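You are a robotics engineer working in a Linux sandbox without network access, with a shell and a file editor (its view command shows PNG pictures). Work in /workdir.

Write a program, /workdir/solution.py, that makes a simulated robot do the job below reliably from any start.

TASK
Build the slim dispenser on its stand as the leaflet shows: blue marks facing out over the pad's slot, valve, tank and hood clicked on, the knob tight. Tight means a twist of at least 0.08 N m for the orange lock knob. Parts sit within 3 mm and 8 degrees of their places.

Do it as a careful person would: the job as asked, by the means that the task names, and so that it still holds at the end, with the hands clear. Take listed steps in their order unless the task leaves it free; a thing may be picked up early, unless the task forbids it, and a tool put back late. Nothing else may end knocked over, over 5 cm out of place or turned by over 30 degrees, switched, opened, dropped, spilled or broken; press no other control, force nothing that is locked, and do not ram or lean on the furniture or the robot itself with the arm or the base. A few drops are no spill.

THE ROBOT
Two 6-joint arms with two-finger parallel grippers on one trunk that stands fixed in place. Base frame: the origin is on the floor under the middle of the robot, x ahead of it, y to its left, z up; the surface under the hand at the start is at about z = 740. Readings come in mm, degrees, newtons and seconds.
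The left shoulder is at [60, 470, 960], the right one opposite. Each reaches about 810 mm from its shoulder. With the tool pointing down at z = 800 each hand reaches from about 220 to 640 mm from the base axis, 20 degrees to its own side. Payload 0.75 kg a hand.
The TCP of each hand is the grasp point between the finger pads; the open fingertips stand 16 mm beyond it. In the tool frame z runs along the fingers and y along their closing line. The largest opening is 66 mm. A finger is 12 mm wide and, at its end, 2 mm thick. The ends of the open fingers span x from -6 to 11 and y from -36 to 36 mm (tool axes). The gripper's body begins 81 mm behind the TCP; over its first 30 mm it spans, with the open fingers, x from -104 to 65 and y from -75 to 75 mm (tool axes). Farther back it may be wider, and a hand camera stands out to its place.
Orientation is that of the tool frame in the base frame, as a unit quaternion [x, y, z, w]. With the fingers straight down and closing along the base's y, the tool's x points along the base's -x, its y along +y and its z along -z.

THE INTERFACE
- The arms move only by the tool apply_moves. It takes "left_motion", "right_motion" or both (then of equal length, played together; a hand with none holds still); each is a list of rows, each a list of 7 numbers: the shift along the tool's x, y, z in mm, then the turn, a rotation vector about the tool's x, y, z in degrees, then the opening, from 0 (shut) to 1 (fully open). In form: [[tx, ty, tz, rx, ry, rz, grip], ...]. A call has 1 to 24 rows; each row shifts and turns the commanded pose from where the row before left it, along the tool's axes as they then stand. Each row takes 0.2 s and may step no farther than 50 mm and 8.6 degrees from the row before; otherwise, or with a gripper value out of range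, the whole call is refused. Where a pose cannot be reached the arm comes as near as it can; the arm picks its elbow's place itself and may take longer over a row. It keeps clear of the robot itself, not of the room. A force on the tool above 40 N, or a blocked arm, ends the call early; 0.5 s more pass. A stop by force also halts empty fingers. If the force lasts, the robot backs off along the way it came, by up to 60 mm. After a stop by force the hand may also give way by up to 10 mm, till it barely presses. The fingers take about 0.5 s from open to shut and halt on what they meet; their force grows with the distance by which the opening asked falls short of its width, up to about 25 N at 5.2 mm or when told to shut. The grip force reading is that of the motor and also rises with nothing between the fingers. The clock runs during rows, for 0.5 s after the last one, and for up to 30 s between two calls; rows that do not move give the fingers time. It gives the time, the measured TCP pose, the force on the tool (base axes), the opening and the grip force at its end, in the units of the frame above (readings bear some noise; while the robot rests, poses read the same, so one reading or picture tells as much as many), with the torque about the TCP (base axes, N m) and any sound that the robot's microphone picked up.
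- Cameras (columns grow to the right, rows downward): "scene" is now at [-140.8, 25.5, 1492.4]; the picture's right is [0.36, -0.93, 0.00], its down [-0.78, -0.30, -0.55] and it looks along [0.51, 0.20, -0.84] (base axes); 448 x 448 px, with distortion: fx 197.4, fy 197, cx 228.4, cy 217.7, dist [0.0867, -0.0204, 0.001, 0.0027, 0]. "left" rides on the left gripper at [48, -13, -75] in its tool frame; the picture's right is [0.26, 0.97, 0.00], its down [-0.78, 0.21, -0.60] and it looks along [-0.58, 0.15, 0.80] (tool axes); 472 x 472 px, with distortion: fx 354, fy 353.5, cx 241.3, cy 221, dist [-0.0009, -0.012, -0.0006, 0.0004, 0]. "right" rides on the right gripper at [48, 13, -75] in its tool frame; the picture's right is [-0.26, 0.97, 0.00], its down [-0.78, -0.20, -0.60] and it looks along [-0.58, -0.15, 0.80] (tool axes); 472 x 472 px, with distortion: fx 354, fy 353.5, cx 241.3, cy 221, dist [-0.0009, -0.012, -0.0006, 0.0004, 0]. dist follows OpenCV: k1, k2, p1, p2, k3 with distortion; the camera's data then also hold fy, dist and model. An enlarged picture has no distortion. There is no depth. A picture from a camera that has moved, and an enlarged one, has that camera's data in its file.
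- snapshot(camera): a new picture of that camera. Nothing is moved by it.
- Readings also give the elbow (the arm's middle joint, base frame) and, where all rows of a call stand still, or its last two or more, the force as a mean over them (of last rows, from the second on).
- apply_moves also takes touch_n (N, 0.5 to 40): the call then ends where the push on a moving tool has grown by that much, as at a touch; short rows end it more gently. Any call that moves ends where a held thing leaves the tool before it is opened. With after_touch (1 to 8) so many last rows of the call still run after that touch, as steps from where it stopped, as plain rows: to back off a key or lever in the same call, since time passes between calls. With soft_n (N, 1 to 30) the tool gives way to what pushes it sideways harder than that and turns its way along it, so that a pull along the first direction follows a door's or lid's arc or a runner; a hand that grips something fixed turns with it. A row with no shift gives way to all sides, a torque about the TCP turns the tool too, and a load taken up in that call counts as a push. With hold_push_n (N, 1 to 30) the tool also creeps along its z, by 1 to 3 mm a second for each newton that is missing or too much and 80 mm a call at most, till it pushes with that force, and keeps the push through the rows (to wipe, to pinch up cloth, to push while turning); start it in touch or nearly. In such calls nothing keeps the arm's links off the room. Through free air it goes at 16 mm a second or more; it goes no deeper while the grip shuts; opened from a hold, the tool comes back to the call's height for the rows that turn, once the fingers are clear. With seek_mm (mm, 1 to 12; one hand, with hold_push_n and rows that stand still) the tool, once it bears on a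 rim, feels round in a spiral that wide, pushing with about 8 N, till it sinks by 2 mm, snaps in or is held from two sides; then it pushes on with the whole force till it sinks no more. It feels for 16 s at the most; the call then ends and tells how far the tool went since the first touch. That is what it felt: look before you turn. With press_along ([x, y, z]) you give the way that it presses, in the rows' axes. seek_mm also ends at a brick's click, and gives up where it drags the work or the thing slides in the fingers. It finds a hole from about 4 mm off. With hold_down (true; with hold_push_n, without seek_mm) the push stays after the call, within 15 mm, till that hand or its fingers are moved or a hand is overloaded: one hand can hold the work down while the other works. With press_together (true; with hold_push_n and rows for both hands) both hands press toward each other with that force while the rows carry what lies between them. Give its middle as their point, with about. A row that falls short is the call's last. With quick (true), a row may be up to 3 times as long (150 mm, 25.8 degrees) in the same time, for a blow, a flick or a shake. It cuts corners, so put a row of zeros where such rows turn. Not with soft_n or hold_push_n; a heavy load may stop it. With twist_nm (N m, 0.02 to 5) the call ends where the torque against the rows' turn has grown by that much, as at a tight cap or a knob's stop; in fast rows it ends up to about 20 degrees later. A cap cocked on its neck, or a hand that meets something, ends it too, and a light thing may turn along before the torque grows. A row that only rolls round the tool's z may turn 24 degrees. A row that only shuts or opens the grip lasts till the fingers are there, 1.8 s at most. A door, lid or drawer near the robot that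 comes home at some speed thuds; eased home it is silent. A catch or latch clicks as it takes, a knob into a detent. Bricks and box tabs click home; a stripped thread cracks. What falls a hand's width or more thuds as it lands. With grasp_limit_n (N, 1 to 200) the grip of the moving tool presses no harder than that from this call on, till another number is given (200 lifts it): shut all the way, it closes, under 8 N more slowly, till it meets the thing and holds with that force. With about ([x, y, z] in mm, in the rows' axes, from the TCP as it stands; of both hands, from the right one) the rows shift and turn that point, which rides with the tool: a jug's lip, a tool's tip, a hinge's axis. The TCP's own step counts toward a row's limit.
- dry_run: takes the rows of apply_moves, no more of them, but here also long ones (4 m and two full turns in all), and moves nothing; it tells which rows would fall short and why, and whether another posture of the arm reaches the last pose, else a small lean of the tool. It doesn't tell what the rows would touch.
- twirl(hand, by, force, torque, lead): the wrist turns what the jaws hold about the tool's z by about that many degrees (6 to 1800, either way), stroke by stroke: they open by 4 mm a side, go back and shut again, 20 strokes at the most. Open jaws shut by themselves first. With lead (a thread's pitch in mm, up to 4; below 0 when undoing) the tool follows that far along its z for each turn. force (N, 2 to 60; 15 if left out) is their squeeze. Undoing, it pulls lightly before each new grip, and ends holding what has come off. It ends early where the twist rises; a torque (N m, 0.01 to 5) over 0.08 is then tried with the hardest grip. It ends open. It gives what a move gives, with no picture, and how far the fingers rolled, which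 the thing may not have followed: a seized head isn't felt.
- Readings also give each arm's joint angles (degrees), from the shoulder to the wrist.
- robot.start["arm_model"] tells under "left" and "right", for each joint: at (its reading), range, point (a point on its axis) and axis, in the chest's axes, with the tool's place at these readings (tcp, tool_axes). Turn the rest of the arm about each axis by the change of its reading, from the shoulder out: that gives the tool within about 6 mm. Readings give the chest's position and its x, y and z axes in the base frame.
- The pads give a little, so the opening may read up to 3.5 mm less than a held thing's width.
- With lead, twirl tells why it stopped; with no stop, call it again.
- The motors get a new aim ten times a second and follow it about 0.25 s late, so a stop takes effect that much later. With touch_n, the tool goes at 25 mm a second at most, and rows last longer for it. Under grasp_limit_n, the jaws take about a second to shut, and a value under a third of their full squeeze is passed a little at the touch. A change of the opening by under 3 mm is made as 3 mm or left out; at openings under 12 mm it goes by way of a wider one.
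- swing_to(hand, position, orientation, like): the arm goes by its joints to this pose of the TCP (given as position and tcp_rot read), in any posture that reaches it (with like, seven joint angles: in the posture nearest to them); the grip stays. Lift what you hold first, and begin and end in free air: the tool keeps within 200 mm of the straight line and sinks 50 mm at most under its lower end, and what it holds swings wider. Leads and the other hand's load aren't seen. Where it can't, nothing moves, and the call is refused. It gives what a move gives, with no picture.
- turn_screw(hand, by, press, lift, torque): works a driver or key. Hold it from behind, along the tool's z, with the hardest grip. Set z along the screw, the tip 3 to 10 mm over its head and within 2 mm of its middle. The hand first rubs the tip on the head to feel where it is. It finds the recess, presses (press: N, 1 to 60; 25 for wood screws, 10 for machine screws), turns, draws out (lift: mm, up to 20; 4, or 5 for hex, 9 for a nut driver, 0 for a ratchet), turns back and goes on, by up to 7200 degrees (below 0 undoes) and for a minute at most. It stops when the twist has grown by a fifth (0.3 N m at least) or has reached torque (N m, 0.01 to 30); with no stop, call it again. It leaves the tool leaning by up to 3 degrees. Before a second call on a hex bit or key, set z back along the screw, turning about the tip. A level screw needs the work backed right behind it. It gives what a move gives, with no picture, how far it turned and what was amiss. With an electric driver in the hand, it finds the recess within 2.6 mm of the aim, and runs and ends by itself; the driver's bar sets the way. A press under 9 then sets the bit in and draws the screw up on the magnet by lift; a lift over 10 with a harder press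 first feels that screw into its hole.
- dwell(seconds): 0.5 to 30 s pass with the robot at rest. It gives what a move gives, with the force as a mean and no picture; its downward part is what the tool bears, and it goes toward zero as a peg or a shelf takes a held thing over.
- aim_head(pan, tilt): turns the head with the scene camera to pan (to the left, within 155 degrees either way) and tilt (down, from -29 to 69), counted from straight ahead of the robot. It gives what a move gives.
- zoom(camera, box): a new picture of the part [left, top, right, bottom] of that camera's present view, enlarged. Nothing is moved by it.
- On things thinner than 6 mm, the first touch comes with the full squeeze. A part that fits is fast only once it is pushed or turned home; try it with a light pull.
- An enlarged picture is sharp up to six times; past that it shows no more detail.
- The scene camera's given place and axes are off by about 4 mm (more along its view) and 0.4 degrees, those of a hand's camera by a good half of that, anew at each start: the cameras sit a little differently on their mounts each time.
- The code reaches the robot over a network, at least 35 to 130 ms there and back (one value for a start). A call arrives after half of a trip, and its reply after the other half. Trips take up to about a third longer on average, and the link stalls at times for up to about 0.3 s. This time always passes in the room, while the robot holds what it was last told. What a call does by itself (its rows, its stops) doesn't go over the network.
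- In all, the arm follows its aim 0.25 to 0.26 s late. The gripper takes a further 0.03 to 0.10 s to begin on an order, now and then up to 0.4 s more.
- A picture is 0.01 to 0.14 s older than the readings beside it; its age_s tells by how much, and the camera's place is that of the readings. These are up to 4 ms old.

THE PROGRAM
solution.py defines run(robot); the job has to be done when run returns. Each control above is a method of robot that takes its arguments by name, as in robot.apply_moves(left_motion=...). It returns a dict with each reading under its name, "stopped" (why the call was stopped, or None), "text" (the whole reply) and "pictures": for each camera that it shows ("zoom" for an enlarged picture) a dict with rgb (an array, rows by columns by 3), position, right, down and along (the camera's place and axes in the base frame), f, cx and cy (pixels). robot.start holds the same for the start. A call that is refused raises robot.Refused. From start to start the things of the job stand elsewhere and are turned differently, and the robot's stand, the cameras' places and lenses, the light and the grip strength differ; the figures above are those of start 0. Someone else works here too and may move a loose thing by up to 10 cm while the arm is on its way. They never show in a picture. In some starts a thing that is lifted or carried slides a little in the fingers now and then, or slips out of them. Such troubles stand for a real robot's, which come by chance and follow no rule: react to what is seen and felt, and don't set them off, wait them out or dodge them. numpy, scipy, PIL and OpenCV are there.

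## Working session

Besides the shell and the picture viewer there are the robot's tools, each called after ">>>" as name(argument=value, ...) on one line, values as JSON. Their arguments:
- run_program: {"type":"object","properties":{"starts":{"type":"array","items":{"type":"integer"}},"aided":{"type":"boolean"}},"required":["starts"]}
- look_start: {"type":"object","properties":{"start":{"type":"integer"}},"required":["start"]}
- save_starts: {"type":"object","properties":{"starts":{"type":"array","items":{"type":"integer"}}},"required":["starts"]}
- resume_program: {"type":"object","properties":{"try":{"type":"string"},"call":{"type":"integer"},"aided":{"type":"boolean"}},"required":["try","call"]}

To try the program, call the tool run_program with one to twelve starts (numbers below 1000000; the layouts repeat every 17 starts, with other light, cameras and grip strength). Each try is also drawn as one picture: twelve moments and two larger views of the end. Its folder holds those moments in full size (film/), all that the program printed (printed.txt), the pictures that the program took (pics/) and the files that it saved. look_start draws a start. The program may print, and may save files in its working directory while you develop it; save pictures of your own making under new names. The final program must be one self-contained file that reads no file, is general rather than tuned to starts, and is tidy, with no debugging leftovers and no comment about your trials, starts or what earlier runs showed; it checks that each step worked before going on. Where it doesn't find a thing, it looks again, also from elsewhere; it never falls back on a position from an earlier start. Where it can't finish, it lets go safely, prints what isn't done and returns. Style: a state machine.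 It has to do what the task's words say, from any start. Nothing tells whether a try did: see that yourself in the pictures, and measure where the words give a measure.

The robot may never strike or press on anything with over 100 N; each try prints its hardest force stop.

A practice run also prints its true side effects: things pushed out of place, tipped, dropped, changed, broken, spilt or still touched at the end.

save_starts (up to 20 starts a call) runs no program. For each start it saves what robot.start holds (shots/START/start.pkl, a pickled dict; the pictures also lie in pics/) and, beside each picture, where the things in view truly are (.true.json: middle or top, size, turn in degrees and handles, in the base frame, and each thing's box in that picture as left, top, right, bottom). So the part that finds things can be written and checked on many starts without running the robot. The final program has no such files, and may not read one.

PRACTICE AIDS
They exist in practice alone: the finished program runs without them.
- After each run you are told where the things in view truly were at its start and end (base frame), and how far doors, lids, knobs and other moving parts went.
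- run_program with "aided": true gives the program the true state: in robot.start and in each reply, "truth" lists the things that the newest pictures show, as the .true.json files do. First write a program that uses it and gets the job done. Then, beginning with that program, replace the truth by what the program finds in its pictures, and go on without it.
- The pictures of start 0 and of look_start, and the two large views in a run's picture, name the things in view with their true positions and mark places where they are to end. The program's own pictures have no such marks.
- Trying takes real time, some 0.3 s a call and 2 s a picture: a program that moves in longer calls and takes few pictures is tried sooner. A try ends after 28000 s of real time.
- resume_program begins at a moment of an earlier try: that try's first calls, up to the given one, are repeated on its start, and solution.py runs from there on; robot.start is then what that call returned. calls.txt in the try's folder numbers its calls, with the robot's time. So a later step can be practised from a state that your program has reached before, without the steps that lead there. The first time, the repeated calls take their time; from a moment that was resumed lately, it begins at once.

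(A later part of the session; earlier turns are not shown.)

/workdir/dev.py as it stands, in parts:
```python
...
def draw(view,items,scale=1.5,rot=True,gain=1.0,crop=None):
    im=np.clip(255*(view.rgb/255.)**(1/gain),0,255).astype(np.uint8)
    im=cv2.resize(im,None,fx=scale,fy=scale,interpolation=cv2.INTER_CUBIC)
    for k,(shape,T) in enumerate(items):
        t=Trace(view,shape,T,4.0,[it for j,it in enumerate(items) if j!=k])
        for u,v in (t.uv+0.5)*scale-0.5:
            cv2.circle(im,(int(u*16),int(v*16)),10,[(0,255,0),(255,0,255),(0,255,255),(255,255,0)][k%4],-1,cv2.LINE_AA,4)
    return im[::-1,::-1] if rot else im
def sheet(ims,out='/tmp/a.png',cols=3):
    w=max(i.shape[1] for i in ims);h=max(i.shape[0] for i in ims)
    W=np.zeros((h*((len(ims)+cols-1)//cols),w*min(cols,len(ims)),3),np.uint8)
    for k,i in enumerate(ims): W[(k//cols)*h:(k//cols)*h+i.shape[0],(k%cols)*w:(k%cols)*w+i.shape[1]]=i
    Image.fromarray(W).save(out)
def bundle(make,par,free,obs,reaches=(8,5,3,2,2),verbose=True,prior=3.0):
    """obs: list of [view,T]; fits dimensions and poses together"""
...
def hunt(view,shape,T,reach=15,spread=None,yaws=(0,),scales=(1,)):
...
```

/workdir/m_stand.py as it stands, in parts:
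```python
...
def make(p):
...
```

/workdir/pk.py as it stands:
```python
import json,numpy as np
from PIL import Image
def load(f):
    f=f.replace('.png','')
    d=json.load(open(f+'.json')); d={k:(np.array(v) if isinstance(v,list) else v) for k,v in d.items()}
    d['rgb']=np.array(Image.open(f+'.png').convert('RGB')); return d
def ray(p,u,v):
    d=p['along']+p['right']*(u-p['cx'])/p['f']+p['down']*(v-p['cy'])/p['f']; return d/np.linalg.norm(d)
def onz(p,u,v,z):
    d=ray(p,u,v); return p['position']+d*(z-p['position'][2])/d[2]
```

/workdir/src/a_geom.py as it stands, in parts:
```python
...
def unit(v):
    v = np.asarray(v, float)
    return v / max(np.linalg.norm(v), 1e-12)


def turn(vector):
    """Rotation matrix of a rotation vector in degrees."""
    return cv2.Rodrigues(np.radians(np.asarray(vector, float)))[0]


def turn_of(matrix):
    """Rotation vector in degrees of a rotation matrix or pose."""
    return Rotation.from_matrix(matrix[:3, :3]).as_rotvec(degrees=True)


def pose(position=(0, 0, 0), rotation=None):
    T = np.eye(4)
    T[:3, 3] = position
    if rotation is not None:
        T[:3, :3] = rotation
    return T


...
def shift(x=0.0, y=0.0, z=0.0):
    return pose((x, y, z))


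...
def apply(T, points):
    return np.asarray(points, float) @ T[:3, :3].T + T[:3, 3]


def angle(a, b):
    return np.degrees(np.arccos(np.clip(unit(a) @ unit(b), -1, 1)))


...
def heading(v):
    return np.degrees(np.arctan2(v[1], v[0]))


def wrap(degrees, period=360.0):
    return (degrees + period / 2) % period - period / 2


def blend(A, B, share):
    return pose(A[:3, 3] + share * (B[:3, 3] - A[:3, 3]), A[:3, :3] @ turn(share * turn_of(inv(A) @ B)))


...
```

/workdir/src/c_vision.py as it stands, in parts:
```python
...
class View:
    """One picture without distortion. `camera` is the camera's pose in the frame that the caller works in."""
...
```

```bash
cd /workdir; head -45 runs/005_start4/printed.txt | cut -c1-130; ls runs/005_start4; python3 - <<'EOF'
import pickle
rec=pickle.load(open('runs/005_start4/rec.pkl','rb'))
for r in rec[:11]:
    t=r['last']['text']; print([l for l in t.split('\n') if not l.startswith(('left_','right_','chest','head','t:'))], r['last'][r['h']+'_joint angles'])
EOF
```

```text
right cmd [ 330. -420. 1060.] err [ 0.2  1.3 -0.3] [0.3 0.3 0. ] F [1.5, 0.9, 1.1] w 66.0
left cmd [396.1  70.3 916. ] err [-2.4  2.1  2.8] [0.2 0.2 0.1] F [-2.4, 3.0, -0.4] w 66.0
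left cmd [336.2  71.8 878.6] err [ 0.9  0.4 -5. ] [0.7 0.3 0.1] F [2.2, -3.0, -0.7] w 66.0
left cmd [347.8 136.4 878.6] err [-0.6 -1.1 -2.5] [0.1 0.2 0.1] F [1.2, -2.8, -1.2] w 66.0
left cmd [389.2  93.  916. ] err [-0.8  0.2  2.3] [-0.2  0.1 -0. ] F [-2.5, 2.4, -0.7] w 66.0
left cmd [401.8 173.8 878.6] err [-1.8 -2.3 -3.2] [-0.3  0.5 -0.2] F [2.1, -0.9, -0.3] w 66.0
left cmd [400.3 113.9 916. ] err [-2.4  0.7  1.6] [-0.1  0.2 -0.2] F [-2.6, 1.3, 0.6] w 66.0
left cmd [450.4 156.8 899.3] err [-2.1 -0.3  2.3] [-0.2  0.   0.2] F [-4.3, 1.9, -0.1] w 66.0
left cmd [350.8  27.4 885.1] err [1.1 2.3 2.8] [ 0.3 -0.4 -0.1] F [-1.8, 4.7, 0.3] w 66.0
left cmd [318.8 163.4 847.3] err [-0.3 -3.  -0.3] [-0.  -0.1 -0.2] F [1.4, -1.6, -2.3] w 66.0
left cmd [279.2 182.9 950.8] err [ 24.3  -9.2 -69.7] [-8.7 -8.9  0.2] F [-0.6, 0.3, -0.7] w 66.0
left cmd [372.8 119.5 852.3] err [ 33.6 -26.4 -38.2] [-9.2 -9.3 -0.4] F [-1.7, 1.4, 1.1] w 66.0
left cmd [374.8 119.5 852.3] err [ 34.  -27.6 -37.7] [-9.2 -9.2 -0.4] F [-2.0, 2.0, 1.4] w 66.0
left cmd [376.8 119.5 852.3] err [ 34.8 -26.5 -37. ] [-9.1 -9.  -0.4] F [-1.9, 2.0, 0.7] w 66.0
left cmd [378.8 119.5 852.3] err [ 34.7 -26.9 -36.3] [-9.2 -8.9 -0.3] F [-1.9, 1.4, 0.7] w 66.0
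left cmd [376.8 119.5 852.3] err [ 36.9 -26.7 -36.4] [-9.2 -8.7 -0. ] F [-1.3, 1.3, 0.5] w 66.0
left cmd [374.8 119.5 852.3] err [ 39.2 -26.5 -36.3] [-9.2 -8.7  0.2] F [0.0, 0.3, 0.2] w 66.0
left cmd [372.8 119.5 852.3] err [ 41.6 -26.9 -36.3] [-9.4 -8.9  0.3] F [0.9, 0.0, -0.4] w 66.0
left cmd [370.8 119.5 852.3] err [ 40.6 -27.  -37.8] [-9.2 -8.8  0.4] F [1.0, -0.6, -0.4] w 66.0
left cmd [368.8 119.5 852.3] err [ 40.6 -26.5 -39. ] [-9.2 -8.7  0.5] F [0.4, -1.8, -0.9] w 66.0
left cmd [370.8 119.5 852.3] err [ 38.4 -26.5 -39.1] [-9.1 -8.9  0.1] F [-0.1, 0.3, -0.3] w 66.0
left cmd [372.8 119.5 852.3] err [ 35.9 -26.8 -39.3] [-8.9 -8.7 -0.2] F [-2.4, 0.5, 0.8] w 66.0
left cmd [372.8 121.5 852.3] err [ 35.8 -29.1 -39.2] [-9.  -8.7 -0.4] F [-0.6, -0.5, -0.8] w 66.0
left cmd [372.8 123.5 852.3] err [ 37.  -30.  -39.2] [-9.  -8.8 -0.3] F [2.2, -1.5, -0.3] w 66.0
left cmd [372.8 125.5 852.3] err [ 37.2 -30.8 -39.7] [-9.  -8.8 -0.3] F [1.6, -1.8, 0.4] w 66.0
left cmd [372.8 123.5 852.3] err [ 37.3 -28.5 -39.8] [-9.1 -8.8  0. ] F [0.4, -0.4, -1.0] w 66.0
left cmd [372.8 121.5 852.3] err [ 37.5 -25.9 -40.1] [-9.1 -8.7  0.1] F [-0.1, 0.9, -0.2] w 66.0
left cmd [372.8 119.5 852.3] err [ 37.3 -23.2 -40.4] [-9.  -8.6  0.4] F [-1.4, 1.5, 1.0] w 66.0
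left cmd [372.8 117.5 852.3] err [ 37.3 -23.3 -39.4] [-8.8 -8.6  0.3] F [-1.3, 1.0, 0.0] w 66.0
left cmd [372.8 115.5 852.3] err [ 37.9 -23.1 -37.8] [-9.  -8.6  0.4] F [-1.1, 1.6, 0.1] w 66.0
left cmd [372.8 117.5 852.3] err [ 38.  -25.7 -37.5] [-9.  -8.8  0. ] F [-1.1, 1.1, 0.6] w 66.0
left cmd [372.8 119.5 852.3] err [ 37.8 -28.2 -37.2] [-9.1 -8.9  0. ] F [-0.3, 0.0, 0.4] w 66.0
left cmd [372.8 119.5 854.3] err [ 37.7 -28.5 -39.5] [-9.1 -8.9 -0.1] F [0.2, -0.6, 0.0] w 66.0
left cmd [372.8 119.5 856.3] err [ 37.3 -27.9 -41.8] [-9.2 -8.6 -0. ] F [1.7, -0.6, -1.1] w 66.0
left cmd [372.8 119.5 858.3] err [ 36.6 -27.2 -44.4] [-8.8 -8.4 -0.1] F [1.5, -1.0, -1.5] w 66.0
left cmd [372.8 119.5 856.3] err [ 36.7 -27.3 -41.8] [-8.8 -8.5 -0.2] F [2.0, -2.2, -1.0] w 66.0
left cmd [372.8 119.5 854.3] err [ 37.2 -27.9 -39.1] [-9.1 -8.8 -0.1] F [0.9, -0.9, -0.1] w 66.0
left cmd [372.8 119.5 852.3] err [ 37.4 -28.2 -36.8] [-9.2 -8.8 -0.2] F [0.3, -0.4, 0.8] w 66.0
left cmd [372.8 119.5 850.3] err [ 38.  -28.4 -33.8] [-9.4 -9.  -0.2] F [0.5, 0.5, 1.6] w 66.0
left cmd [372.8 119.5 848.3] err [ 38.4 -28.5 -34.3] [-9.4 -9.2 -0.1] F [-0.7, 0.2, 1.7] w 66.0
left cmd [372.8 119.5 850.3] err [ 38.3 -28.5 -36.4] [-9.4 -9.   0.2] F [-0.7, -0.1, 0.4] w 66.0
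left cmd [372.8 119.5 852.3] err [ 37.5 -27.6 -39.3] [-9.1 -8.7  0.1] F [0.0, 0.1, -0.3] w 66.0
left cmd [ 330.  200. 1000.] err [  77.7 -104.2 -187.5] [-16.8 -39.1 -41.4] F [1.9, -1.9, -2.5] w 66.0
left cmd [382.8 403.6 860.4] err [  28.4 -306.3  -46.6] [-12.6  -2.5  66.4] F [-0.9, 0.4, -0.2] w 66.0
left cmd [342.8 399.3 860.4] err [  69.6 -300.8  -46.8] [-10.8  -5.4  34.4] F [-0.6, 0.0, 0.0] w 66.0
calls.txt
film
film.png
pics
printed.txt
rec.pkl
solution.py
["left joints allow a turn about the tool's z of: [220.0, -120.0]"] [50.0, 35.9, 0.0, 63.5, 0.1, 80.9, 50.0]
["left joints allow a turn about the tool's z of: [260.0, -80.0]"] [65.9, 25.6, 0.0, 96.2, -35.4, 51.7, 86.5]
["left joints allow a turn about the tool's z of: [190.0, -160.0]"] [50.6, 10.6, 0.0, 119.8, -8.0, 20.1, 12.5]
["left joints allow a turn about the tool's z of: [170.0, -170.0]"] [48.9, 31.4, 0.0, 71.5, 0.2, 77.1, 3.8]
["left joints allow a turn about the tool's z of: [90.0, -260.0]"] [30.0, 18.7, 0.0, 107.4, 38.5, 45.1, -85.8]
["left joints allow a turn about the tool's z of: [130.0, -210.0]"] [46.4, 29.7, 0.0, 74.6, 0.2, 75.9, -44.0]
["left joints allow a turn about the tool's z of: [70.0, -280.0]"] [31.1, 34.0, 0.0, 72.6, 20.4, 77.3, -104.0]
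["left joints allow a turn about the tool's z of: [280.0, -70.0]"] [67.4, 41.6, 0.0, 64.8, -30.7, 79.5, 104.6]
["left joints allow a turn about the tool's z of: [340.0, 0.0]"] [53.3, 11.0, 0.0, 142.2, -164.1, 23.7, 170.5]
["left hand out of reach, approached as far as the arm can: row 2 (row 2: the arm can't take that pose from this posture; short by 34.0 mm and 6.0 degrees)", "left joints allow a turn about the tool's z of: [300.0, -60.0]"] [53.7, -0.1, 0.0, 140.6, -112.4, 6.6, 119.0]
["left joints allow a turn about the tool's z of: [340.0, -20.0]"] [48.2, 27.7, 0.0, 114.5, -159.7, 5.5, 161.7]
```

```bash
cd /workdir; cat > src/d_kin.py <<'EOF'
# --------------------------------------------------------------------------- arm kinematics

TURNING = [0, 1, 3, 4, 5, 6]        # the joints that move, out of the seven that are read


class Chain:
    """Six turning joints with a ball wrist, in the base frame."""

    def __init__(self, model, chest):
        self.at = np.array(model['at'], float)[TURNING]
        self.limits = np.array(model['range'], float)[TURNING]
        self.points = apply(chest, np.array(model['point'], float)[TURNING])
        self.axes = np.array([unit(chest[:3, :3] @ a) for a in np.array(model['axis'], float)[TURNING]])
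        u, _, vt = np.linalg.svd(np.array(model['tool_axes'], float).T)
        self.home = chest @ pose(model['tcp'], u @ vt)
        self.shoulder, elbow, wrist = self.points[1], self.points[2], self.points[4]
        self.upper, self.lower = np.linalg.norm(elbow - self.shoulder), np.linalg.norm(wrist - elbow)
        self.wrist = apply(inv(self.home), wrist)
        self.bend = angle(elbow - self.shoulder, wrist - elbow)
        self.rise = 90 - angle(elbow - self.shoulder, UP)
        self.azimuth = heading(wrist - self.shoulder)
        self.forearm = np.c_[self.axes[3], self.axes[2], np.cross(self.axes[3], self.axes[2])]

    def links(self, q):
        """How each link has moved from its place in the model."""
        T, moves = np.eye(4), []
        for point, axis, change in zip(self.points, self.axes, q - self.at):
            R = turn(axis * change)
            T = T @ pose(point - R @ point, R)
            moves.append(T)
        return moves

    def tool(self, q):
        return self.links(q)[-1] @ self.home

    def jacobian(self, q):
        """Shift (mm) and turn (degrees) of the tool per degree of each joint."""
        moves = self.links(q)
        tcp = (moves[-1] @ self.home)[:3, 3]
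        axes = np.array([T[:3, :3] @ a for T, a in zip(moves, self.axes)])
        points = np.array([apply(T, p) for T, p in zip(moves, self.points)])
        return np.r_[np.radians(np.cross(axes, tcp - points)).T, axes.T]

    def solve(self, T):
        """Joint angles for a pose, elbow up and wrist bent down; None where it lies out of reach."""
        reach = apply(T, self.wrist) - self.shoulder
        far = np.linalg.norm(reach)
        if not 120 < far < self.upper + self.lower - 0.5:
            return None
        bend = np.degrees(np.arccos((far ** 2 - self.upper ** 2 - self.lower ** 2) / (2 * self.upper * self.lower)))
        rise = 90 - angle(reach, UP) + np.degrees(np.arccos((far ** 2 + self.upper ** 2 - self.lower ** 2) / (2 * far * self.upper)))
        q = self.at.copy()
        q[:3] += (wrap(heading(reach) - self.azimuth) * np.sign(self.axes[0, 2]), self.rise - rise, bend - self.bend)
        arm = turn(self.axes[0] * (q[0] - self.at[0])) @ turn(self.axes[1] * (q[1] - self.at[1] + q[2] - self.at[2]))
        roll, pitch, side = self.forearm.T @ arm.T @ T[:3, 2]
        outward = np.sign(self.forearm[:, 0] @ (self.points[4] - self.points[2]))
        q[3] = np.degrees(np.arctan2(outward * pitch, -outward * side))
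        q[4] = np.degrees(np.arccos(np.clip(outward * roll, -1, 1)))
        bent = arm @ turn(self.axes[3] * (q[3] - self.at[3])) @ turn(self.axes[4] * (q[4] - self.at[4]))
        rest = bent.T @ T[:3, :3] @ self.home[:3, :3].T
        x = self.home[:3, 0]
        q[5] = wrap(self.at[5] + np.degrees(np.arctan2(np.cross(x, rest @ x) @ self.axes[5], x @ rest @ x)))
        return q


def chest_of(reading):
    return pose(reading['chest position'], np.array(reading['chest axes'], float).T)


def tool_of(reading, side):
    return pose(reading[side + '_position'], Rotation.from_quat(reading[side + '_tcp_rot']).as_matrix())
EOF
cat > /tmp/t.py <<'EOF'
from dev import *
st=pickle.load(open('shots/4/start.pkl','rb'))
rec=pickle.load(open('runs/005_start4/rec.pkl','rb'))
ch={h:Chain(st['arm_model'][h],chest_of(st)) for h in('left','right')}
print(ch['left'].upper,ch['left'].lower,ch['left'].wrist,ch['left'].bend-ch['left'].at[2])
for r in rec[:9]+rec[-6:-4]:
    h=r['h'];c=ch[h];L=r['last'];q=np.array(L[h+'_joint angles'])[TURNING];T=tool_of(L,h)
    qc=c.solve(pose(*r['cmd'])); tau=c.jacobian(q).T@np.r_[np.array(L[h+'_wrist_force'])/1000*57.3,L[h+'_moment']]
    print(np.round(gap(c.tool(q),T),2),np.abs(c.solve(T)-q).max().round(2),'lag',(qc-q) if qc is not None else None,'tau',tau,L['chest position'])
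import m_stand
par=pickle.load(open('/tmp/stand.pkl','rb')); par.update(pc=5,px=55,wx=45,wy=40,bf=50,uy=20,ux=10,wz=0.6,uc=24)
obs=[]
for r in rec[:11]:
    v=View(r['pic']); T,s=hunt(v,m_stand.make(par),pose((420,90,740),turn([0,0,-2])),15,yaws=(-2,2),scales=(0.97,1.03)); obs.append([v,T])
par=bundle(m_stand.make,par,[k for k in par if k not in('by','pz')],obs,(10,8,6,5,3,2,2))
pickle.dump(par,open('/tmp/stand2.pkl','wb'))
for (v,T),r in zip(obs,rec):
    tool=tool_of(r['last'],'left'); true=pose((420,90,740))@inv(T)@tool; D=inv(tool)@true
    print('base',true[:3,3]-tool[:3,3],turn_of(true@inv(tool)),'tool',D[:3,3],turn_of(D),np.array(r['last']['left_joint angles'])[TURNING])
sheet([draw(v,[(m_stand.make(par),T)],1.5,gain=1.8) for v,T in [obs[2],obs[8]]],cols=2)
EOF
PYTHONPATH=. python3 /tmp/t.py
```

```text
Traceback (most recent call last):
  File "/tmp/t.py", line 1, in <module>
    from dev import *
  File "/workdir/dev.py", line 5, in <module>
    for _f in sorted(glob.glob('/workdir/src/*.py')): exec(compile(open(_f).read(),_f,'exec'))
                                                      ~~~~^^^^^^^^^^^^^^^^^^^^^^^^^^^^^^^^^^^^
  File "/workdir/src/a_geom.py", line 2, in <module>
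    import cv2
ModuleNotFoundError: No module named 'cv2'
```

View /tmp/a.png

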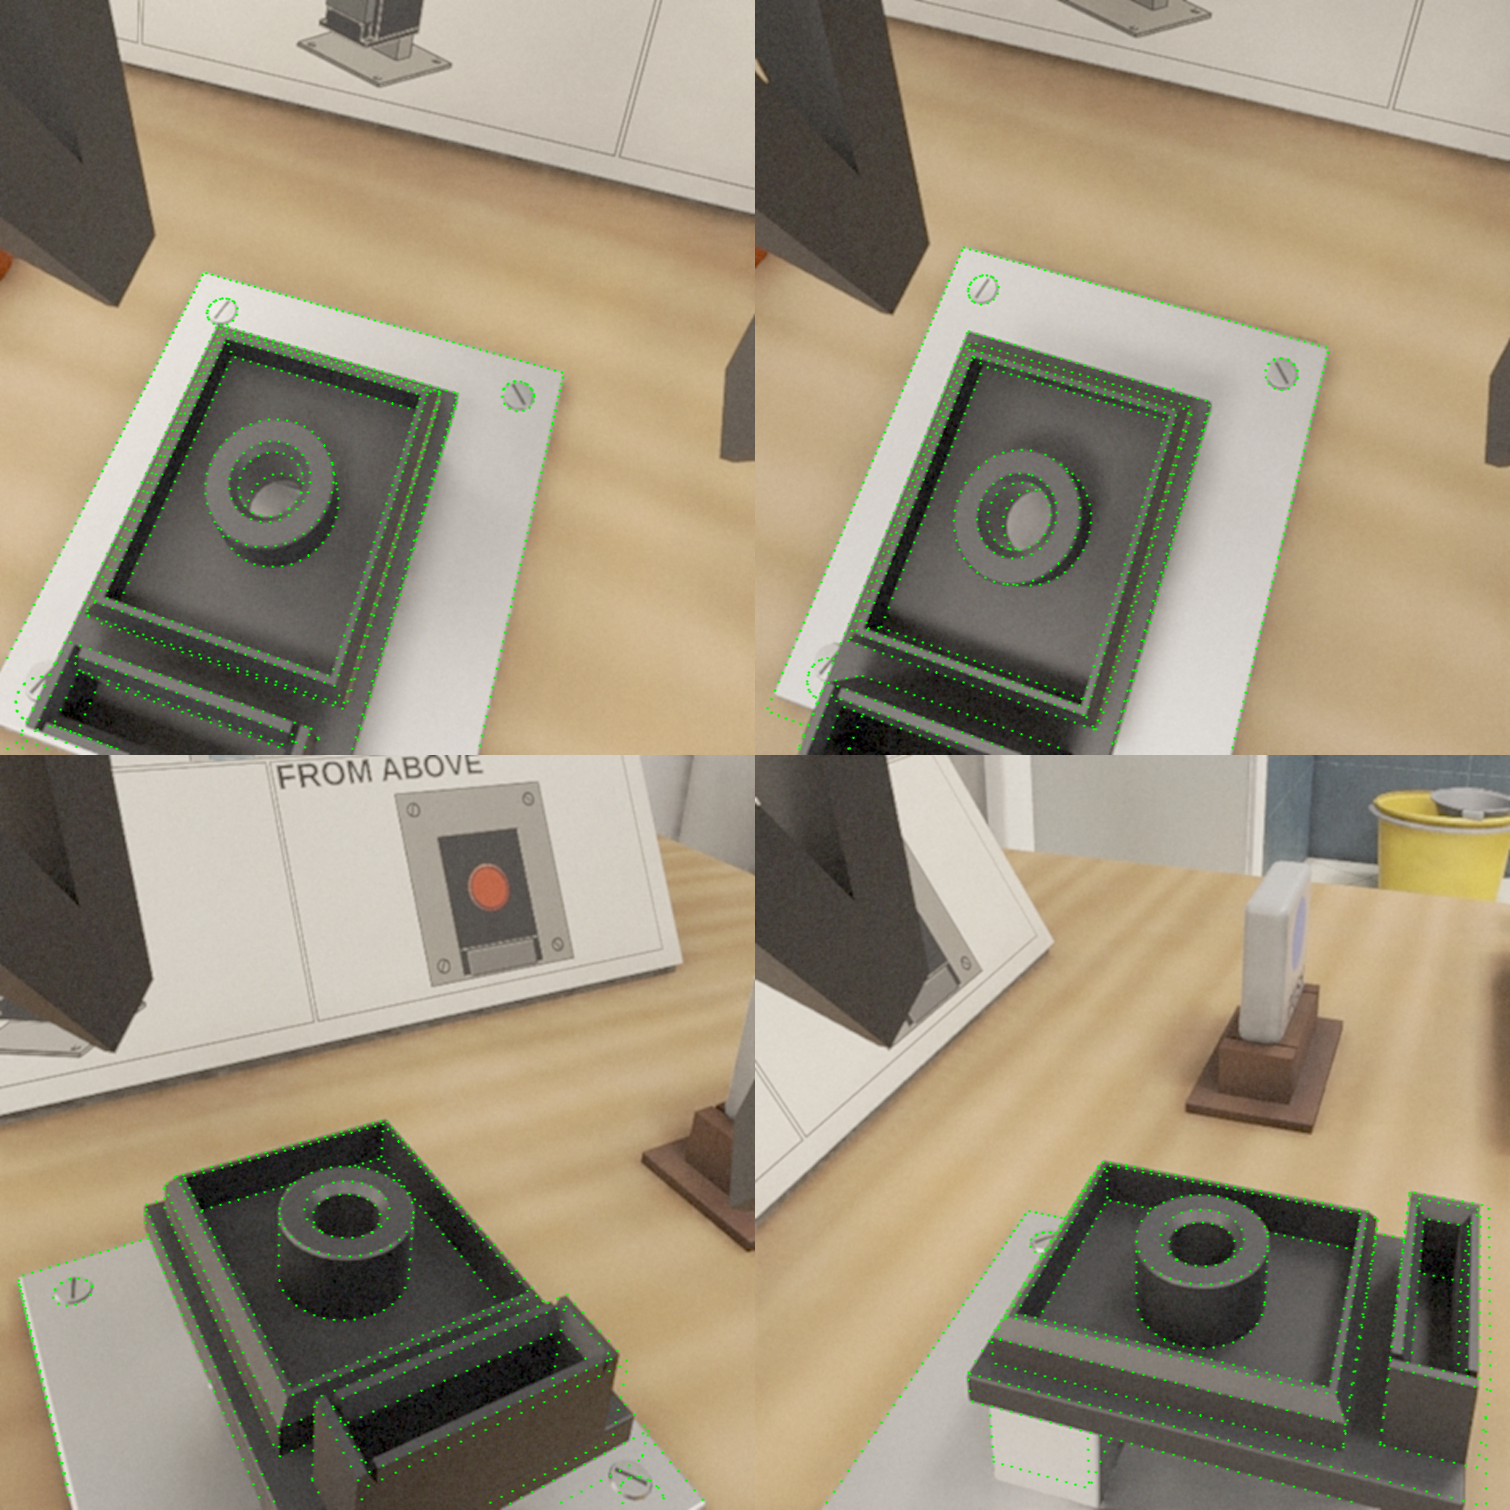

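```bash
cd /workdir; cp /tmp/t.py t.py; python3 t.py
```

```text
305.8920397787429 300.0001499999625 [  -0.11    0.04 -199.75] -11.20512971233601
[0.87 0.08] 0.1 lag [-0.08  0.59 -0.36 -0.1  -0.53 -0.12] tau [-0.1   0.39  1.1  -0.07  0.79  0.05] [-0.0, -0.2, 960.2]
[0.56 0.15] 0.25 lag [ 0.2  -0.93  0.54 -0.41 -0.32  0.61] tau [-0.06  0.04 -0.98 -0.19 -0.6   0.01] [-0.0, -0.2, 960.2]
[0.3  0.08] 0.17 lag [-0.18 -0.41  0.13  0.13  0.07 -0.44] tau [ 0.39  0.31 -0.65  0.05 -0.38  0.  ] [-0.0, -0.2, 960.2]
[0.64 0.06] 0.15 lag [-0.04  0.3  -0.03 -0.2  -0.27  0.01] tau [0.14 0.5  1.13 0.06 0.7  0.02] [-0.0, -0.2, 960.2]
[0.56 0.07] 0.08 lag [-0.14 -0.47  0.03 -0.68 -0.1   0.53] tau [-0.32  0.01 -0.64  0.05 -0.38  0.03] [-0.0, -0.2, 960.2]
[0.51 0.16] 0.1 lag [-0.11  0.37 -0.35 -0.2  -0.22  0.24] tau [ 0.49 -0.22  0.53  0.26  0.5  -0.  ] [-0.0, -0.2, 960.2]
[0.72 0.06] 0.14 lag [-0.12  0.57 -0.44 -0.14  0.04 -0.25] tau [ 0.57  0.31  1.3  -0.02  0.91  0.04] [-0.0, -0.2, 960.2]
[0.35 0.06] 0.08 lag [ 0.06  0.48 -0.48  0.42 -0.    0.03] tau [-0.53  0.2   1.2   0.06  0.97 -0.04] [-0.0, -0.2, 960.2]
[0.62 0.1 ] 0.47 lag [-0.54 -0.25  0.38 -1.03  0.08  0.81] tau [-0.03  0.72 -0.15 -0.   -0.11 -0.  ] [-0.0, -0.2, 960.2]
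[0.57 0.04] 0.07 lag [ 0.27 -0.07  0.07  0.93 -0.82 -1.1 ] tau [ 0.21 -0.2   0.66  0.07  0.43  0.03] [-0.0, -0.2, 960.2]
[0.69 0.1 ] 0.14 lag [ 3.32 -0.02 -0.93 -0.47 -0.62 -1.05] tau [-4.85  0.43  2.1   0.72  1.37  0.67] [-0.0, -0.2, 960.2]
px=54.65±0.04 py=49.82±0.03 pc=4.89±0.05 ux=10.29±0.05 uy=21.58±0.06 uc=22.45±0.06 b0=29.23±0.05 b1=35.26±0.05 bb=32.67±0.05 bf=47.96±0.04 sx=29.70±0.03 sy=24.75±0.02 s1=41.17±0.06 s2=44.32±0.06 sc=3.21±0.02 sw=3.17±0.03 r=11.96±0.02 rz=49.16±0.07 rc=7.52±0.03 rh=5.99±0.04 rd=1.60±0.07 lx=6.48±0.02 ly=21.62±0.03 lz=51.17±0.07 lw=1.56±0.02 ix=3.37±0.04 iy=19.45±0.14 ld=11.37±0.56 lc=-41.59±0.03 wx=45.10±0.05 wy=40.10±0.04 wr=4.06±0.03 wz=-0.03±0.06
scores [0.82 0.74 0.7  0.81 0.72 0.81 0.79 0.7  0.7  0.7  0.71]
base [-1.41  0.3   0.32] [-0.87 -0.09  2.2 ] tool [ 1.41  0.31 -0.31] [ 0.87 -0.08 -2.19] [50.  35.9 63.5  0.1 80.9 50. ]
base [-2.68  1.45 -1.52] [-1.45  0.1   1.67] tool [3.09 1.43 0.01] [ 0.44  0.12 -2.17] [ 65.9  25.6  96.2 -35.4  51.7  86.5]
base [-1.19  2.06  1.51] [-1.35  0.81  1.97] tool [ 1.24  0.62 -2.45] [ 0.35 -0.39 -2.47] [ 50.6  10.6 119.8  -8.   20.1  12.5]
base [-1.07  0.33  0.02] [-0.99 -0.03  2.19] tool [ 0.99 -0.53 -0.02] [ 0.68 -0.73 -2.19] [48.9 31.4 71.5  0.2 77.1  3.8]
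base [0.65 1.89 0.47] [-0.67  0.67  2.67] tool [ 1.39  0.63 -1.37] [-0.77 -0.7  -2.64] [ 30.   18.7 107.4  38.5  45.1 -85.8]
base [-0.37  0.43  0.26] [-1.15  0.15  2.17] tool [ 0.43 -0.38 -0.26] [ 0.15 -1.16 -2.17] [ 46.4  29.7  74.6   0.2  75.9 -44. ]
base [ 1.07  1.05 -0.1 ] [-0.92  0.86  2.36] tool [ 1.43  0.16 -0.42] [-0.75 -1.25 -2.25] [  31.1   34.    72.6   20.4   77.3 -104. ]
base [-2.18 -0.61 -2.08] [-0.9  -0.28  1.69] tool [2.95 0.56 0.68] [-0.06  0.21 -1.92] [ 67.4  41.6  64.8 -30.7  79.5 104.6]
base [-3.63  6.19 -2.02] [-0.68  1.64  1.89] tool [ 6.01  1.79 -4.03] [-0.4   0.68 -2.47] [  53.3   11.   142.2 -164.1   23.7  170.5]
base [-4.87  3.95 -0.61] [-1.02  1.66  1.65] tool [ 5.02 -0.63 -3.77] [ 0.29  0.46 -2.5 ] [  53.7   -0.1  140.6 -112.4    6.6  119. ]
base [-2.94  4.95 -2.31] [-0.94  1.56  1.9 ] tool [ 5.66  1.38 -2.13] [-0.01  0.43 -2.6 ] [  48.2   27.7  114.5 -159.7    5.5  161.7]
```

```bash
cd /workdir
cat > ex4.py <<'EOF'
import pickle
class A:
    def __init__(s,robot,side):
        s.r=robot;s.h=side;s.last=robot.start;s.c=Chain(robot.start['arm_model'][side],chest_of(robot.start));s.cmd=tool_of(s.last,side);s.g=1;s.log=[]
    def send(s,poses,tag='',**kw):
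        rows=[];c=s.cmd
        for T in poses:
            d=inv(c)@T; rows.append([*map(float,d[:3,3]),*map(float,turn_of(d)),s.g]); c=T
        for i in range(0,len(rows),24):
            s.last=s.r.apply_moves(**{s.h+'_motion':rows[i:i+24]},**kw)
        s.cmd=c
        s.log.append((tag,s.cmd,{k:v for k,v in s.last.items() if k not in('truth','pictures')}))
    def go(s,T,step=40,hold=1,**kw):
        d,a=gap(s.cmd,T);n=int(max(1,np.ceil(d/step),np.ceil(a/8)))
        s.send([blend(s.cmd,T,(i+1)/n) for i in range(n)]+[T]*hold,**kw)
def lean(p,yaw,tilt): return pose(p,turn([0,0,yaw])@turn([0,-tilt,0])@np.diag([-1.,1,-1]))
def run(robot):
    L=A(robot,'left');R=A(robot,'right')
    for a,T in ((L,lean((420,90,860),-46,20)),(L,lean((350,300,860),-30,0)),(R,lean((400,-40,900),50,25))):
        if a is R: L.go(lean((330,420,1000),0,0))
        a.go(T,tag='go'); q0=a.c.solve(T); 
        for d in [0,.2,.4,.6,.8,1,1.2,1.4,1.6,1.4,1.2,1,.8,.6,.4,.2,0,-.2,-.4,-.6,-.8,.4,1,-.8,0]:
            a.send([T@inv(a.c.tool(q0))@a.c.tool(q0+d*np.array([.5,1,-1,1,1,1]))],tag='ramp')
        for k in range(2): a.send([a.cmd]*3,tag='rest')
    R.go(lean((330,-420,1000),0,0))
    L.g=0; L.go(lean((520,260,900),-25,15)); L.go(lean((520,260,770),-25,15))
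    L.go(lean((520,260,740),-25,15),step=5,touch_n=5,tag='touch'); L.cmd=tool_of(L.last,'left')
    L.send([L.cmd]*3,tag='rest')
    for k in range(7): L.send([shift(z=-3)@L.cmd]*3,tag='push')
    for k in range(7): L.send([shift(z=5)@L.cmd]*3,tag='back')
    L.go(lean((520,260,740),-25,15),step=5,touch_n=5,tag='touch'); L.cmd=tool_of(L.last,'left')
    L.send([L.cmd]*12,tag='hold',hold_push_n=15,press_along=[float(v) for v in L.cmd[:3,:3].T@-UP]); L.cmd=tool_of(L.last,'left')
    for k in range(2): L.send([L.cmd]*3,tag='rest')
    for k in range(5): L.send([shift(z=5)@L.cmd]*3,tag='back')
    pickle.dump((L.log,R.log),open('rec.pkl','wb'))
EOF
cat src/*.py ex4.py > solution.py
```

```text
(no output)
```

>>> run_program(starts=[4], aided=true)

```text
start 4: the program ran to its end; ended at 113 s after 113 calls; force stops 0; side effects: none; picture: runs/006_start4/film.png
truly, at the start (base frame, mm): white nozzle middle [330.0, -211.0, 760.0], turned 49.0 degrees; blue pump middle [325.0, -100.0, 784.0], turned -90.0 degrees; grey push pad middle [435.0, -55.0, 775.0], turned -90.0 degrees; yellow strainer middle [293.0, 27.0, 758.0], turned -18.0 degrees; red valve middle [325.0, -150.0, 776.0], turned -90.0 degrees; dispenser tank body middle [340.0, 264.0, 768.0], turned 67.0 degrees; tank hood middle [306.0, 119.0, 757.0], turned 44.0 degrees; orange lock knob middle [465.0, 206.0, 747.0], turned -160.0 degrees; dispenser leaflet middle [639.0, 90.0, 873.0], turned -90.0 degrees
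truly, at the end (base frame, mm): white nozzle middle [330.0, -211.0, 760.0], turned 49.0 degrees; blue pump middle [325.0, -100.0, 784.0], turned -90.0 degrees; grey push pad middle [435.0, -55.0, 775.0], turned -90.0 degrees; yellow strainer middle [293.0, 27.0, 758.0], turned -18.0 degrees; red valve middle [325.0, -150.0, 776.0], turned -90.0 degrees; dispenser tank body middle [340.0, 264.0, 768.0], turned 67.0 degrees; tank hood middle [306.0, 119.0, 757.0], turned 44.0 degrees; orange lock knob middle [465.0, 206.0, 747.0], turned -160.0 degrees; dispenser leaflet middle [639.0, 90.0, 873.0], turned -90.0 degrees; blue cartridge middle [400.0, 570.0, 772.0], turned -90.0 degrees
```

```bash
cd /workdir; cat > t.py <<'EOF'
from dev import *
st=pickle.load(open('shots/4/start.pkl','rb'))
logs=pickle.load(open(sorted(glob.glob('runs/*'))[-1]+'/rec.pkl','rb'))
for h,log in zip(('left','right'),logs):
    c=Chain(st['arm_model'][h],chest_of(st))
    for k,(tag,cmd,L) in enumerate(log):
        T=tool_of(L,h); q=c.solve(T); qc=c.solve(cmd)
        if tag=='go': q0=qc; print(h,q0)
        if tag in('go','ramp','rest') and k<58:
            if (h=='left' and k<28) or k%3==0: print(tag,round(qc[1]-q0[1],1),'q',q-q0,'lag',qc-q)
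        else: print(tag,T[:3,3],'cmd-',cmd[:3,3]-T[:3,3],'lag',qc-q,L[h+'_wrist_force'],L[h+'_moment'],L['stopped'] or '',[l for l in L['text'].split('\n') if not l.startswith(('left','right','chest','head','t:'))] if tag in('touch','hold') else '')
EOF
python3 t.py
```

```text
left [46.61 28.25 91.42 -0.32 40.33  0.78]
go 0.0 q [ 0.23 -0.48 -0.24  0.01  0.28  0.18] lag [-0.23  0.48  0.24 -0.01 -0.28 -0.18]
ramp 0.0 q [ 0.14 -0.44 -0.24  0.32  0.31 -0.22] lag [-0.14  0.44  0.24 -0.32 -0.31  0.22]
ramp 0.2 q [ 0.16 -0.27 -0.24  0.22  0.29 -0.14] lag [-0.06  0.47  0.04 -0.02 -0.09  0.34]
ramp 0.4 q [ 0.17 -0.08 -0.19  0.64  0.37  0.23] lag [ 0.03  0.48 -0.21 -0.24  0.03  0.17]
ramp 0.6 q [ 0.13  0.04 -0.21  0.88  0.34  0.08] lag [ 0.17  0.56 -0.39 -0.28  0.26  0.52]
ramp 0.8 q [ 0.15  0.26 -0.34  0.86  0.72  0.64] lag [ 0.25  0.54 -0.46 -0.06  0.08  0.17]
ramp 1.0 q [ 0.28  0.59 -0.78  0.92  1.29  0.73] lag [ 0.22  0.41 -0.22  0.08 -0.29  0.27]
ramp 1.2 q [ 0.38  0.6  -0.81  1.34  1.27  0.81] lag [ 0.22  0.6  -0.39 -0.14 -0.08  0.39]
ramp 1.4 q [ 0.39  0.94 -1.08  1.5   1.51  0.88] lag [ 0.31  0.46 -0.32 -0.11 -0.12  0.52]
ramp 1.6 q [ 0.64  1.17 -1.32  1.4   1.74  1.72] lag [ 0.16  0.43 -0.27  0.2  -0.14 -0.11]
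ramp 1.4 q [ 0.68  1.17 -1.33  1.52  1.34  1.52] lag [ 0.02  0.23 -0.07 -0.12  0.06 -0.12]
ramp 1.2 q [ 0.7   1.18 -1.36  1.54  1.36  1.42] lag [-0.1   0.02  0.16 -0.34 -0.16 -0.22]
ramp 1.0 q [ 0.61  1.19 -1.39  1.3   1.37  1.08] lag [-0.11 -0.19  0.39 -0.3  -0.37 -0.08]
ramp 0.8 q [ 0.61  1.17 -1.34  1.32  1.23  0.69] lag [-0.2  -0.37  0.54 -0.52 -0.43  0.11]
ramp 0.6 q [ 0.58  1.17 -1.3   0.82  1.13  0.62] lag [-0.28 -0.57  0.7  -0.22 -0.53 -0.01]
ramp 0.4 q [ 0.39  1.17 -0.79  0.69  0.56  0.51] lag [-0.19 -0.77  0.39 -0.29 -0.16 -0.11]
ramp 0.2 q [ 0.33  1.16 -0.79  0.56  0.63  0.53] lag [-0.23 -0.96  0.59 -0.36 -0.43 -0.33]
ramp 0.0 q [ 0.32  1.1  -0.69  0.08  0.51  0.31] lag [-0.32 -1.1   0.69 -0.08 -0.51 -0.31]
ramp -0.2 q [ 0.12  0.95 -0.55  0.31  0.36 -0.18] lag [-0.22 -1.15  0.75 -0.51 -0.56 -0.02]
ramp -0.4 q [ 0.12  0.66 -0.25 -0.35  0.06 -0.17] lag [-0.32 -1.06  0.65 -0.05 -0.46 -0.23]
ramp -0.6 q [-0.09  0.44 -0.03 -0.7  -0.16 -0.41] lag [-0.21 -1.04  0.63  0.1  -0.44 -0.19]
ramp -0.8 q [-0.18  0.18  0.38 -0.7  -0.67 -0.5 ] lag [-0.22 -0.98  0.42 -0.09 -0.13 -0.3 ]
ramp 0.4 q [-0.11  0.15 -0.19  0.42  0.75  0.14] lag [ 0.31  0.25 -0.21 -0.02 -0.35  0.26]
ramp 1.0 q [ 0.2   0.47 -0.51  1.27  1.04  0.42] lag [ 0.3   0.53 -0.49 -0.27 -0.05  0.59]
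ramp -0.8 q [-0.07  0.51 -0.21 -0.71  0.06 -0.13] lag [-0.33 -1.31  1.01 -0.09 -0.86 -0.68]
ramp 0.0 q [-0.19  0.4  -0.1   0.13 -0.07 -0.42] lag [ 0.19 -0.4   0.1  -0.13  0.07  0.42]
rest 0.0 q [-0.17  0.4  -0.1   0.12 -0.07 -0.4 ] lag [ 0.17 -0.4   0.1  -0.12  0.07  0.4 ]
rest 0.0 q [-0.17  0.4  -0.1   0.12 -0.07 -0.4 ] lag [ 0.17 -0.4   0.1  -0.12  0.07  0.4 ]
left [ 30.35   8.42 120.5    0.    51.08   0.31]
ramp 0.2 q [-0.13  0.64 -0.23  0.94 -0.36 -0.63] lag [ 0.23 -0.44  0.03 -0.74  0.56  0.83]
ramp 0.8 q [ 0.02  0.67 -0.3   1.35  0.4   0.21] lag [ 0.38  0.13 -0.5  -0.55  0.39  0.59]
ramp 1.4 q [ 0.33  0.93 -0.96  1.78  1.18  0.51] lag [ 0.37  0.47 -0.44 -0.38  0.22  0.89]
ramp 1.2 q [ 0.5   1.05 -1.09  1.67  0.86  0.86] lag [ 0.1   0.15 -0.1  -0.47  0.34  0.34]
ramp 0.6 q [ 0.42  1.04 -0.78  1.63  0.46 -0.15] lag [-0.12 -0.44  0.18 -1.03  0.14  0.75]
ramp 0.0 q [-0.09  0.66 -0.46  1.04  0.17 -0.4 ] lag [ 0.09 -0.66  0.46 -1.04 -0.17  0.4 ]
ramp -0.6 q [-0.23  0.01  0.15  0.17 -0.56 -1.08] lag [-0.07 -0.61  0.45 -0.77 -0.04  0.48]
ramp 1.0 q [ 0.21  0.64 -0.76  1.24  1.04  0.26] lag [ 0.29  0.37 -0.24 -0.24 -0.04  0.74]
rest 0.0 q [-0.05 -0.26  0.25  0.31 -0.41 -0.51] lag [ 0.05  0.26 -0.25 -0.31  0.41  0.51]
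 [325.8 417.5 993.6] cmd- [4.2 2.5 6.4] lag [ 0.04 -0.17 -1.11 -1.    0.4   0.61] [-0.2, 0.0, -1.4] [0.0, -0.06, -0.02]  
 [515.7 261.  897.6] cmd- [ 4.3 -1.   2.4] lag [ 0.15  0.38 -1.05 -0.78  0.29  0.12] [-3.5, 1.2, 0.1] [0.01, 0.06, 0.02]  
 [521.6 258.7 773.8] cmd- [-1.6  1.3 -3.8] lag [ 0.12  0.38  0.09 -0.82  0.05  0.56] [-0.1, 0.1, 0.8] [0.0, 0.06, 0.05]  
touch [519.5 259.6 757. ] cmd- [  0.5   0.4 -17. ] lag [ 0.12  2.26 -0.22 -0.85 -2.11  0.59] [-0.6, -0.4, 1.5] [0.0, 0.0, -0.02] stopped in row 5 (left hand): the force on the tool changed by as much as was asked; the commanded pose now lies on the row's line, as far along as the tool got ["stopped in row 5 (left hand): the force on the tool changed by as much as was asked; the commanded pose now lies on the row's line, as far along as the tool got"]
rest [519.3 259.6 757. ] cmd- [0.2 0.  0. ] lag [ 0.   -0.01  0.05 -0.04 -0.15  0.03] [-0.5, 0.0, 0.7] [-0.03, -0.04, -0.02]  
push [519.8 259.1 757.2] cmd- [-0.3  0.5 -3.2] lag [-0.05  0.39  0.01  0.08 -0.28 -0.12] [-1.0, 0.1, 1.6] [0.01, 0.07, 0.03]  
push [520.9 258.7 757.3] cmd- [-1.4  0.9 -6.3] lag [-0.01  0.72  0.08 -0.06 -0.44  0.02] [-1.7, 1.3, 5.4] [0.06, 0.1, 0.04]  
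push [521.  258.7 757.2] cmd- [-1.5  0.9 -9.2] lag [-0.01  1.09  0.07 -0.05 -0.8   0.02] [-4.8, 4.2, 9.9] [0.1, 0.18, 0.0]  
push [521.1 258.7 757.1] cmd- [ -1.6   0.9 -12.1] lag [-0.    1.46  0.06 -0.04 -1.16  0.01] [-8.4, 5.0, 15.1] [0.15, 0.28, 0.03]  
push [521.2 258.7 757. ] cmd- [ -1.7   0.9 -15. ] lag [-0.01  1.87 -0.07  0.02 -1.34 -0.04] [-10.8, 6.6, 18.7] [0.17, 0.28, 0.02]  
push [521.3 258.7 756.9] cmd- [ -1.8   0.9 -17.9] lag [-0.    2.25 -0.09  0.03 -1.69 -0.05] [-17.2, 7.9, 25.7] [0.2, 0.35, 0.0]  
push [521.4 258.7 756.8] cmd- [ -1.9   0.9 -20.8] lag [ 0.    2.63 -0.12  0.04 -2.04 -0.06] [-18.5, 9.8, 28.1] [0.26, 0.54, 0.0]  
back [521.3 258.7 756.9] cmd- [ -1.8   0.9 -15.9] lag [-0.    1.98 -0.06  0.02 -1.45 -0.04] [-16.5, 7.9, 25.3] [0.18, 0.35, 0.02]  
back [521.2 258.7 757. ] cmd- [ -1.7   0.9 -11. ] lag [ 0.    1.3   0.1  -0.04 -1.04  0.02] [-9.1, 5.6, 16.2] [0.15, 0.21, -0.02]  
back [521.  258.7 757.1] cmd- [-1.5  0.9 -6.1] lag [-0.01  0.68  0.1  -0.06 -0.43  0.03] [-4.5, 2.2, 9.9] [0.07, 0.07, 0.0]  
back [520.8 258.7 757.3] cmd- [-1.3  0.9 -1.3] lag [-0.    0.04  0.2  -0.15 -0.    0.23] [1.5, -0.2, 0.9] [-0.04, -0.04, 0.0]  
back [519.3 259.4 757. ] cmd- [0.2 0.2 4. ] lag [-0.01 -0.59  0.22 -0.11  0.12  0.17] [2.4, -0.5, -0.6] [0.01, -0.05, -0.01]  
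back [516.7 260.1 757.6] cmd- [ 2.8 -0.5  8.4] lag [-0.09 -1.07  0.26  0.05 -0.26 -0.03] [2.2, -0.2, -1.7] [-0.03, -0.05, -0.02]  
back [516.7 260.  762.8] cmd- [ 2.8 -0.4  8.2] lag [-0.05 -1.03  0.23 -0.17 -0.24  0.17] [1.9, 0.2, -1.2] [0.03, 0.0, -0.03]  
touch [520.8 258.2 757.1] cmd- [ -0.8   1.8 -17.1] lag [ 0.05  2.11  0.05 -0.94 -1.98  0.6 ] [1.3, 0.1, 0.7] [0.01, -0.03, -0.02] stopped in row 6 (left hand): the force on the tool changed by as much as was asked; the commanded pose now lies on the row's line, as far along as the tool got ["stopped in row 6 (left hand): the force on the tool changed by as much as was asked; the commanded pose now lies on the row's line, as far along as the tool got"]
hold [521.3 257.7 756.9] cmd- [-0.5  0.5  0.2] lag [-0.11 -0.05 -0.    0.38  0.26 -0.51] [-7.5, 4.6, 13.7] [0.12, 0.21, -0.02]  []
rest [521.3 257.7 756.9] cmd- [0. 0. 0.] lag [0. 0. 0. 0. 0. 0.] [-7.4, 4.1, 14.3] [0.11, 0.21, 0.01]  
rest [521.3 257.7 756.9] cmd- [0. 0. 0.] lag [0. 0. 0. 0. 0. 0.] [-8.6, 5.1, 14.1] [0.12, 0.19, 0.01]  
back [521.2 257.7 757. ] cmd- [0.1 0.  4.9] lag [-0.01 -0.62 -0.   -0.01  0.62  0.01] [-3.9, 2.5, 8.6] [0.03, 0.06, -0.01]  
back [521.1 257.7 757.1] cmd- [0.2 0.  9.8] lag [ 0.   -1.26  0.09 -0.07  1.06  0.07] [0.9, -0.8, 0.6] [-0.02, -0.05, -0.04]  
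back [519.4 258.7 757.2] cmd- [ 1.9 -1.  14.7] lag [ 0.04 -1.82  0.1  -0.15  1.01  0.37] [2.9, -0.7, -1.1] [-0.02, -0.07, 0.01]  
back [517.9 259.4 759.2] cmd- [ 3.4 -1.7 17.7] lag [ 0.03 -2.08 -0.07 -0.07  1.07  0.29] [1.6, -0.9, -2.3] [0.0, -0.08, -0.05]  
back [518.  259.3 764.4] cmd- [ 3.3 -1.6 17.5] lag [ 0.02 -2.04 -0.08 -0.06  1.06  0.28] [3.0, -0.4, -2.1] [-0.06, -0.02, -0.03]  
right [51.98 26.93 86.58 -1.26 41.51  2.7 ]
go 0.0 q [-0.18 -0.22  0.02 -0.69  0.84  1.02] lag [ 0.18  0.22 -0.02  0.69 -0.84 -1.02]
ramp 0.4 q [-0.11  0.19 -0.26 -0.32  0.8   0.98] lag [ 0.31  0.21 -0.14  0.72 -0.4  -0.58]
ramp 1.0 q [ 0.13  0.51 -0.4   0.5   1.02  1.04] lag [ 0.37  0.49 -0.6   0.5  -0.02 -0.04]
ramp 1.6 q [ 0.37  1.26 -1.12  1.24  1.83  1.2 ] lag [ 0.43  0.34 -0.48  0.35 -0.23  0.4 ]
ramp 1.0 q [ 0.43  1.36 -1.5   0.41  1.76  1.7 ] lag [ 0.07 -0.36  0.51  0.59 -0.76 -0.69]
ramp 0.4 q [ 0.38  1.26 -1.    0.58  0.87  0.45] lag [-0.18 -0.86  0.6  -0.18 -0.47 -0.05]
ramp -0.2 q [ 0.13  1.05 -0.23 -0.14  0.07 -0.24] lag [-0.23 -1.25  0.43 -0.06 -0.27  0.04]
ramp -0.8 q [ 0.03  0.6   0.07 -1.12 -0.31 -0.11] lag [-0.43 -1.4   0.73  0.32 -0.49 -0.7 ]
ramp -0.8 q [-0.16  0.32  0.42 -0.82 -0.44 -0.57] lag [-0.24 -1.12  0.38  0.02 -0.36 -0.23]
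rest 0.0 q [-0.19  0.33  0.06 -0.46  0.55 -0.38] lag [ 0.19 -0.33 -0.06  0.46 -0.55  0.38]
 [ 331.9 -418.4 1000.1] cmd- [-1.9 -1.6 -0.1] lag [ 0.25 -0.4   0.39 -0.71  0.02  0.18] [2.8, -0.3, 1.1] [0.01, 0.0, -0.07]  
```

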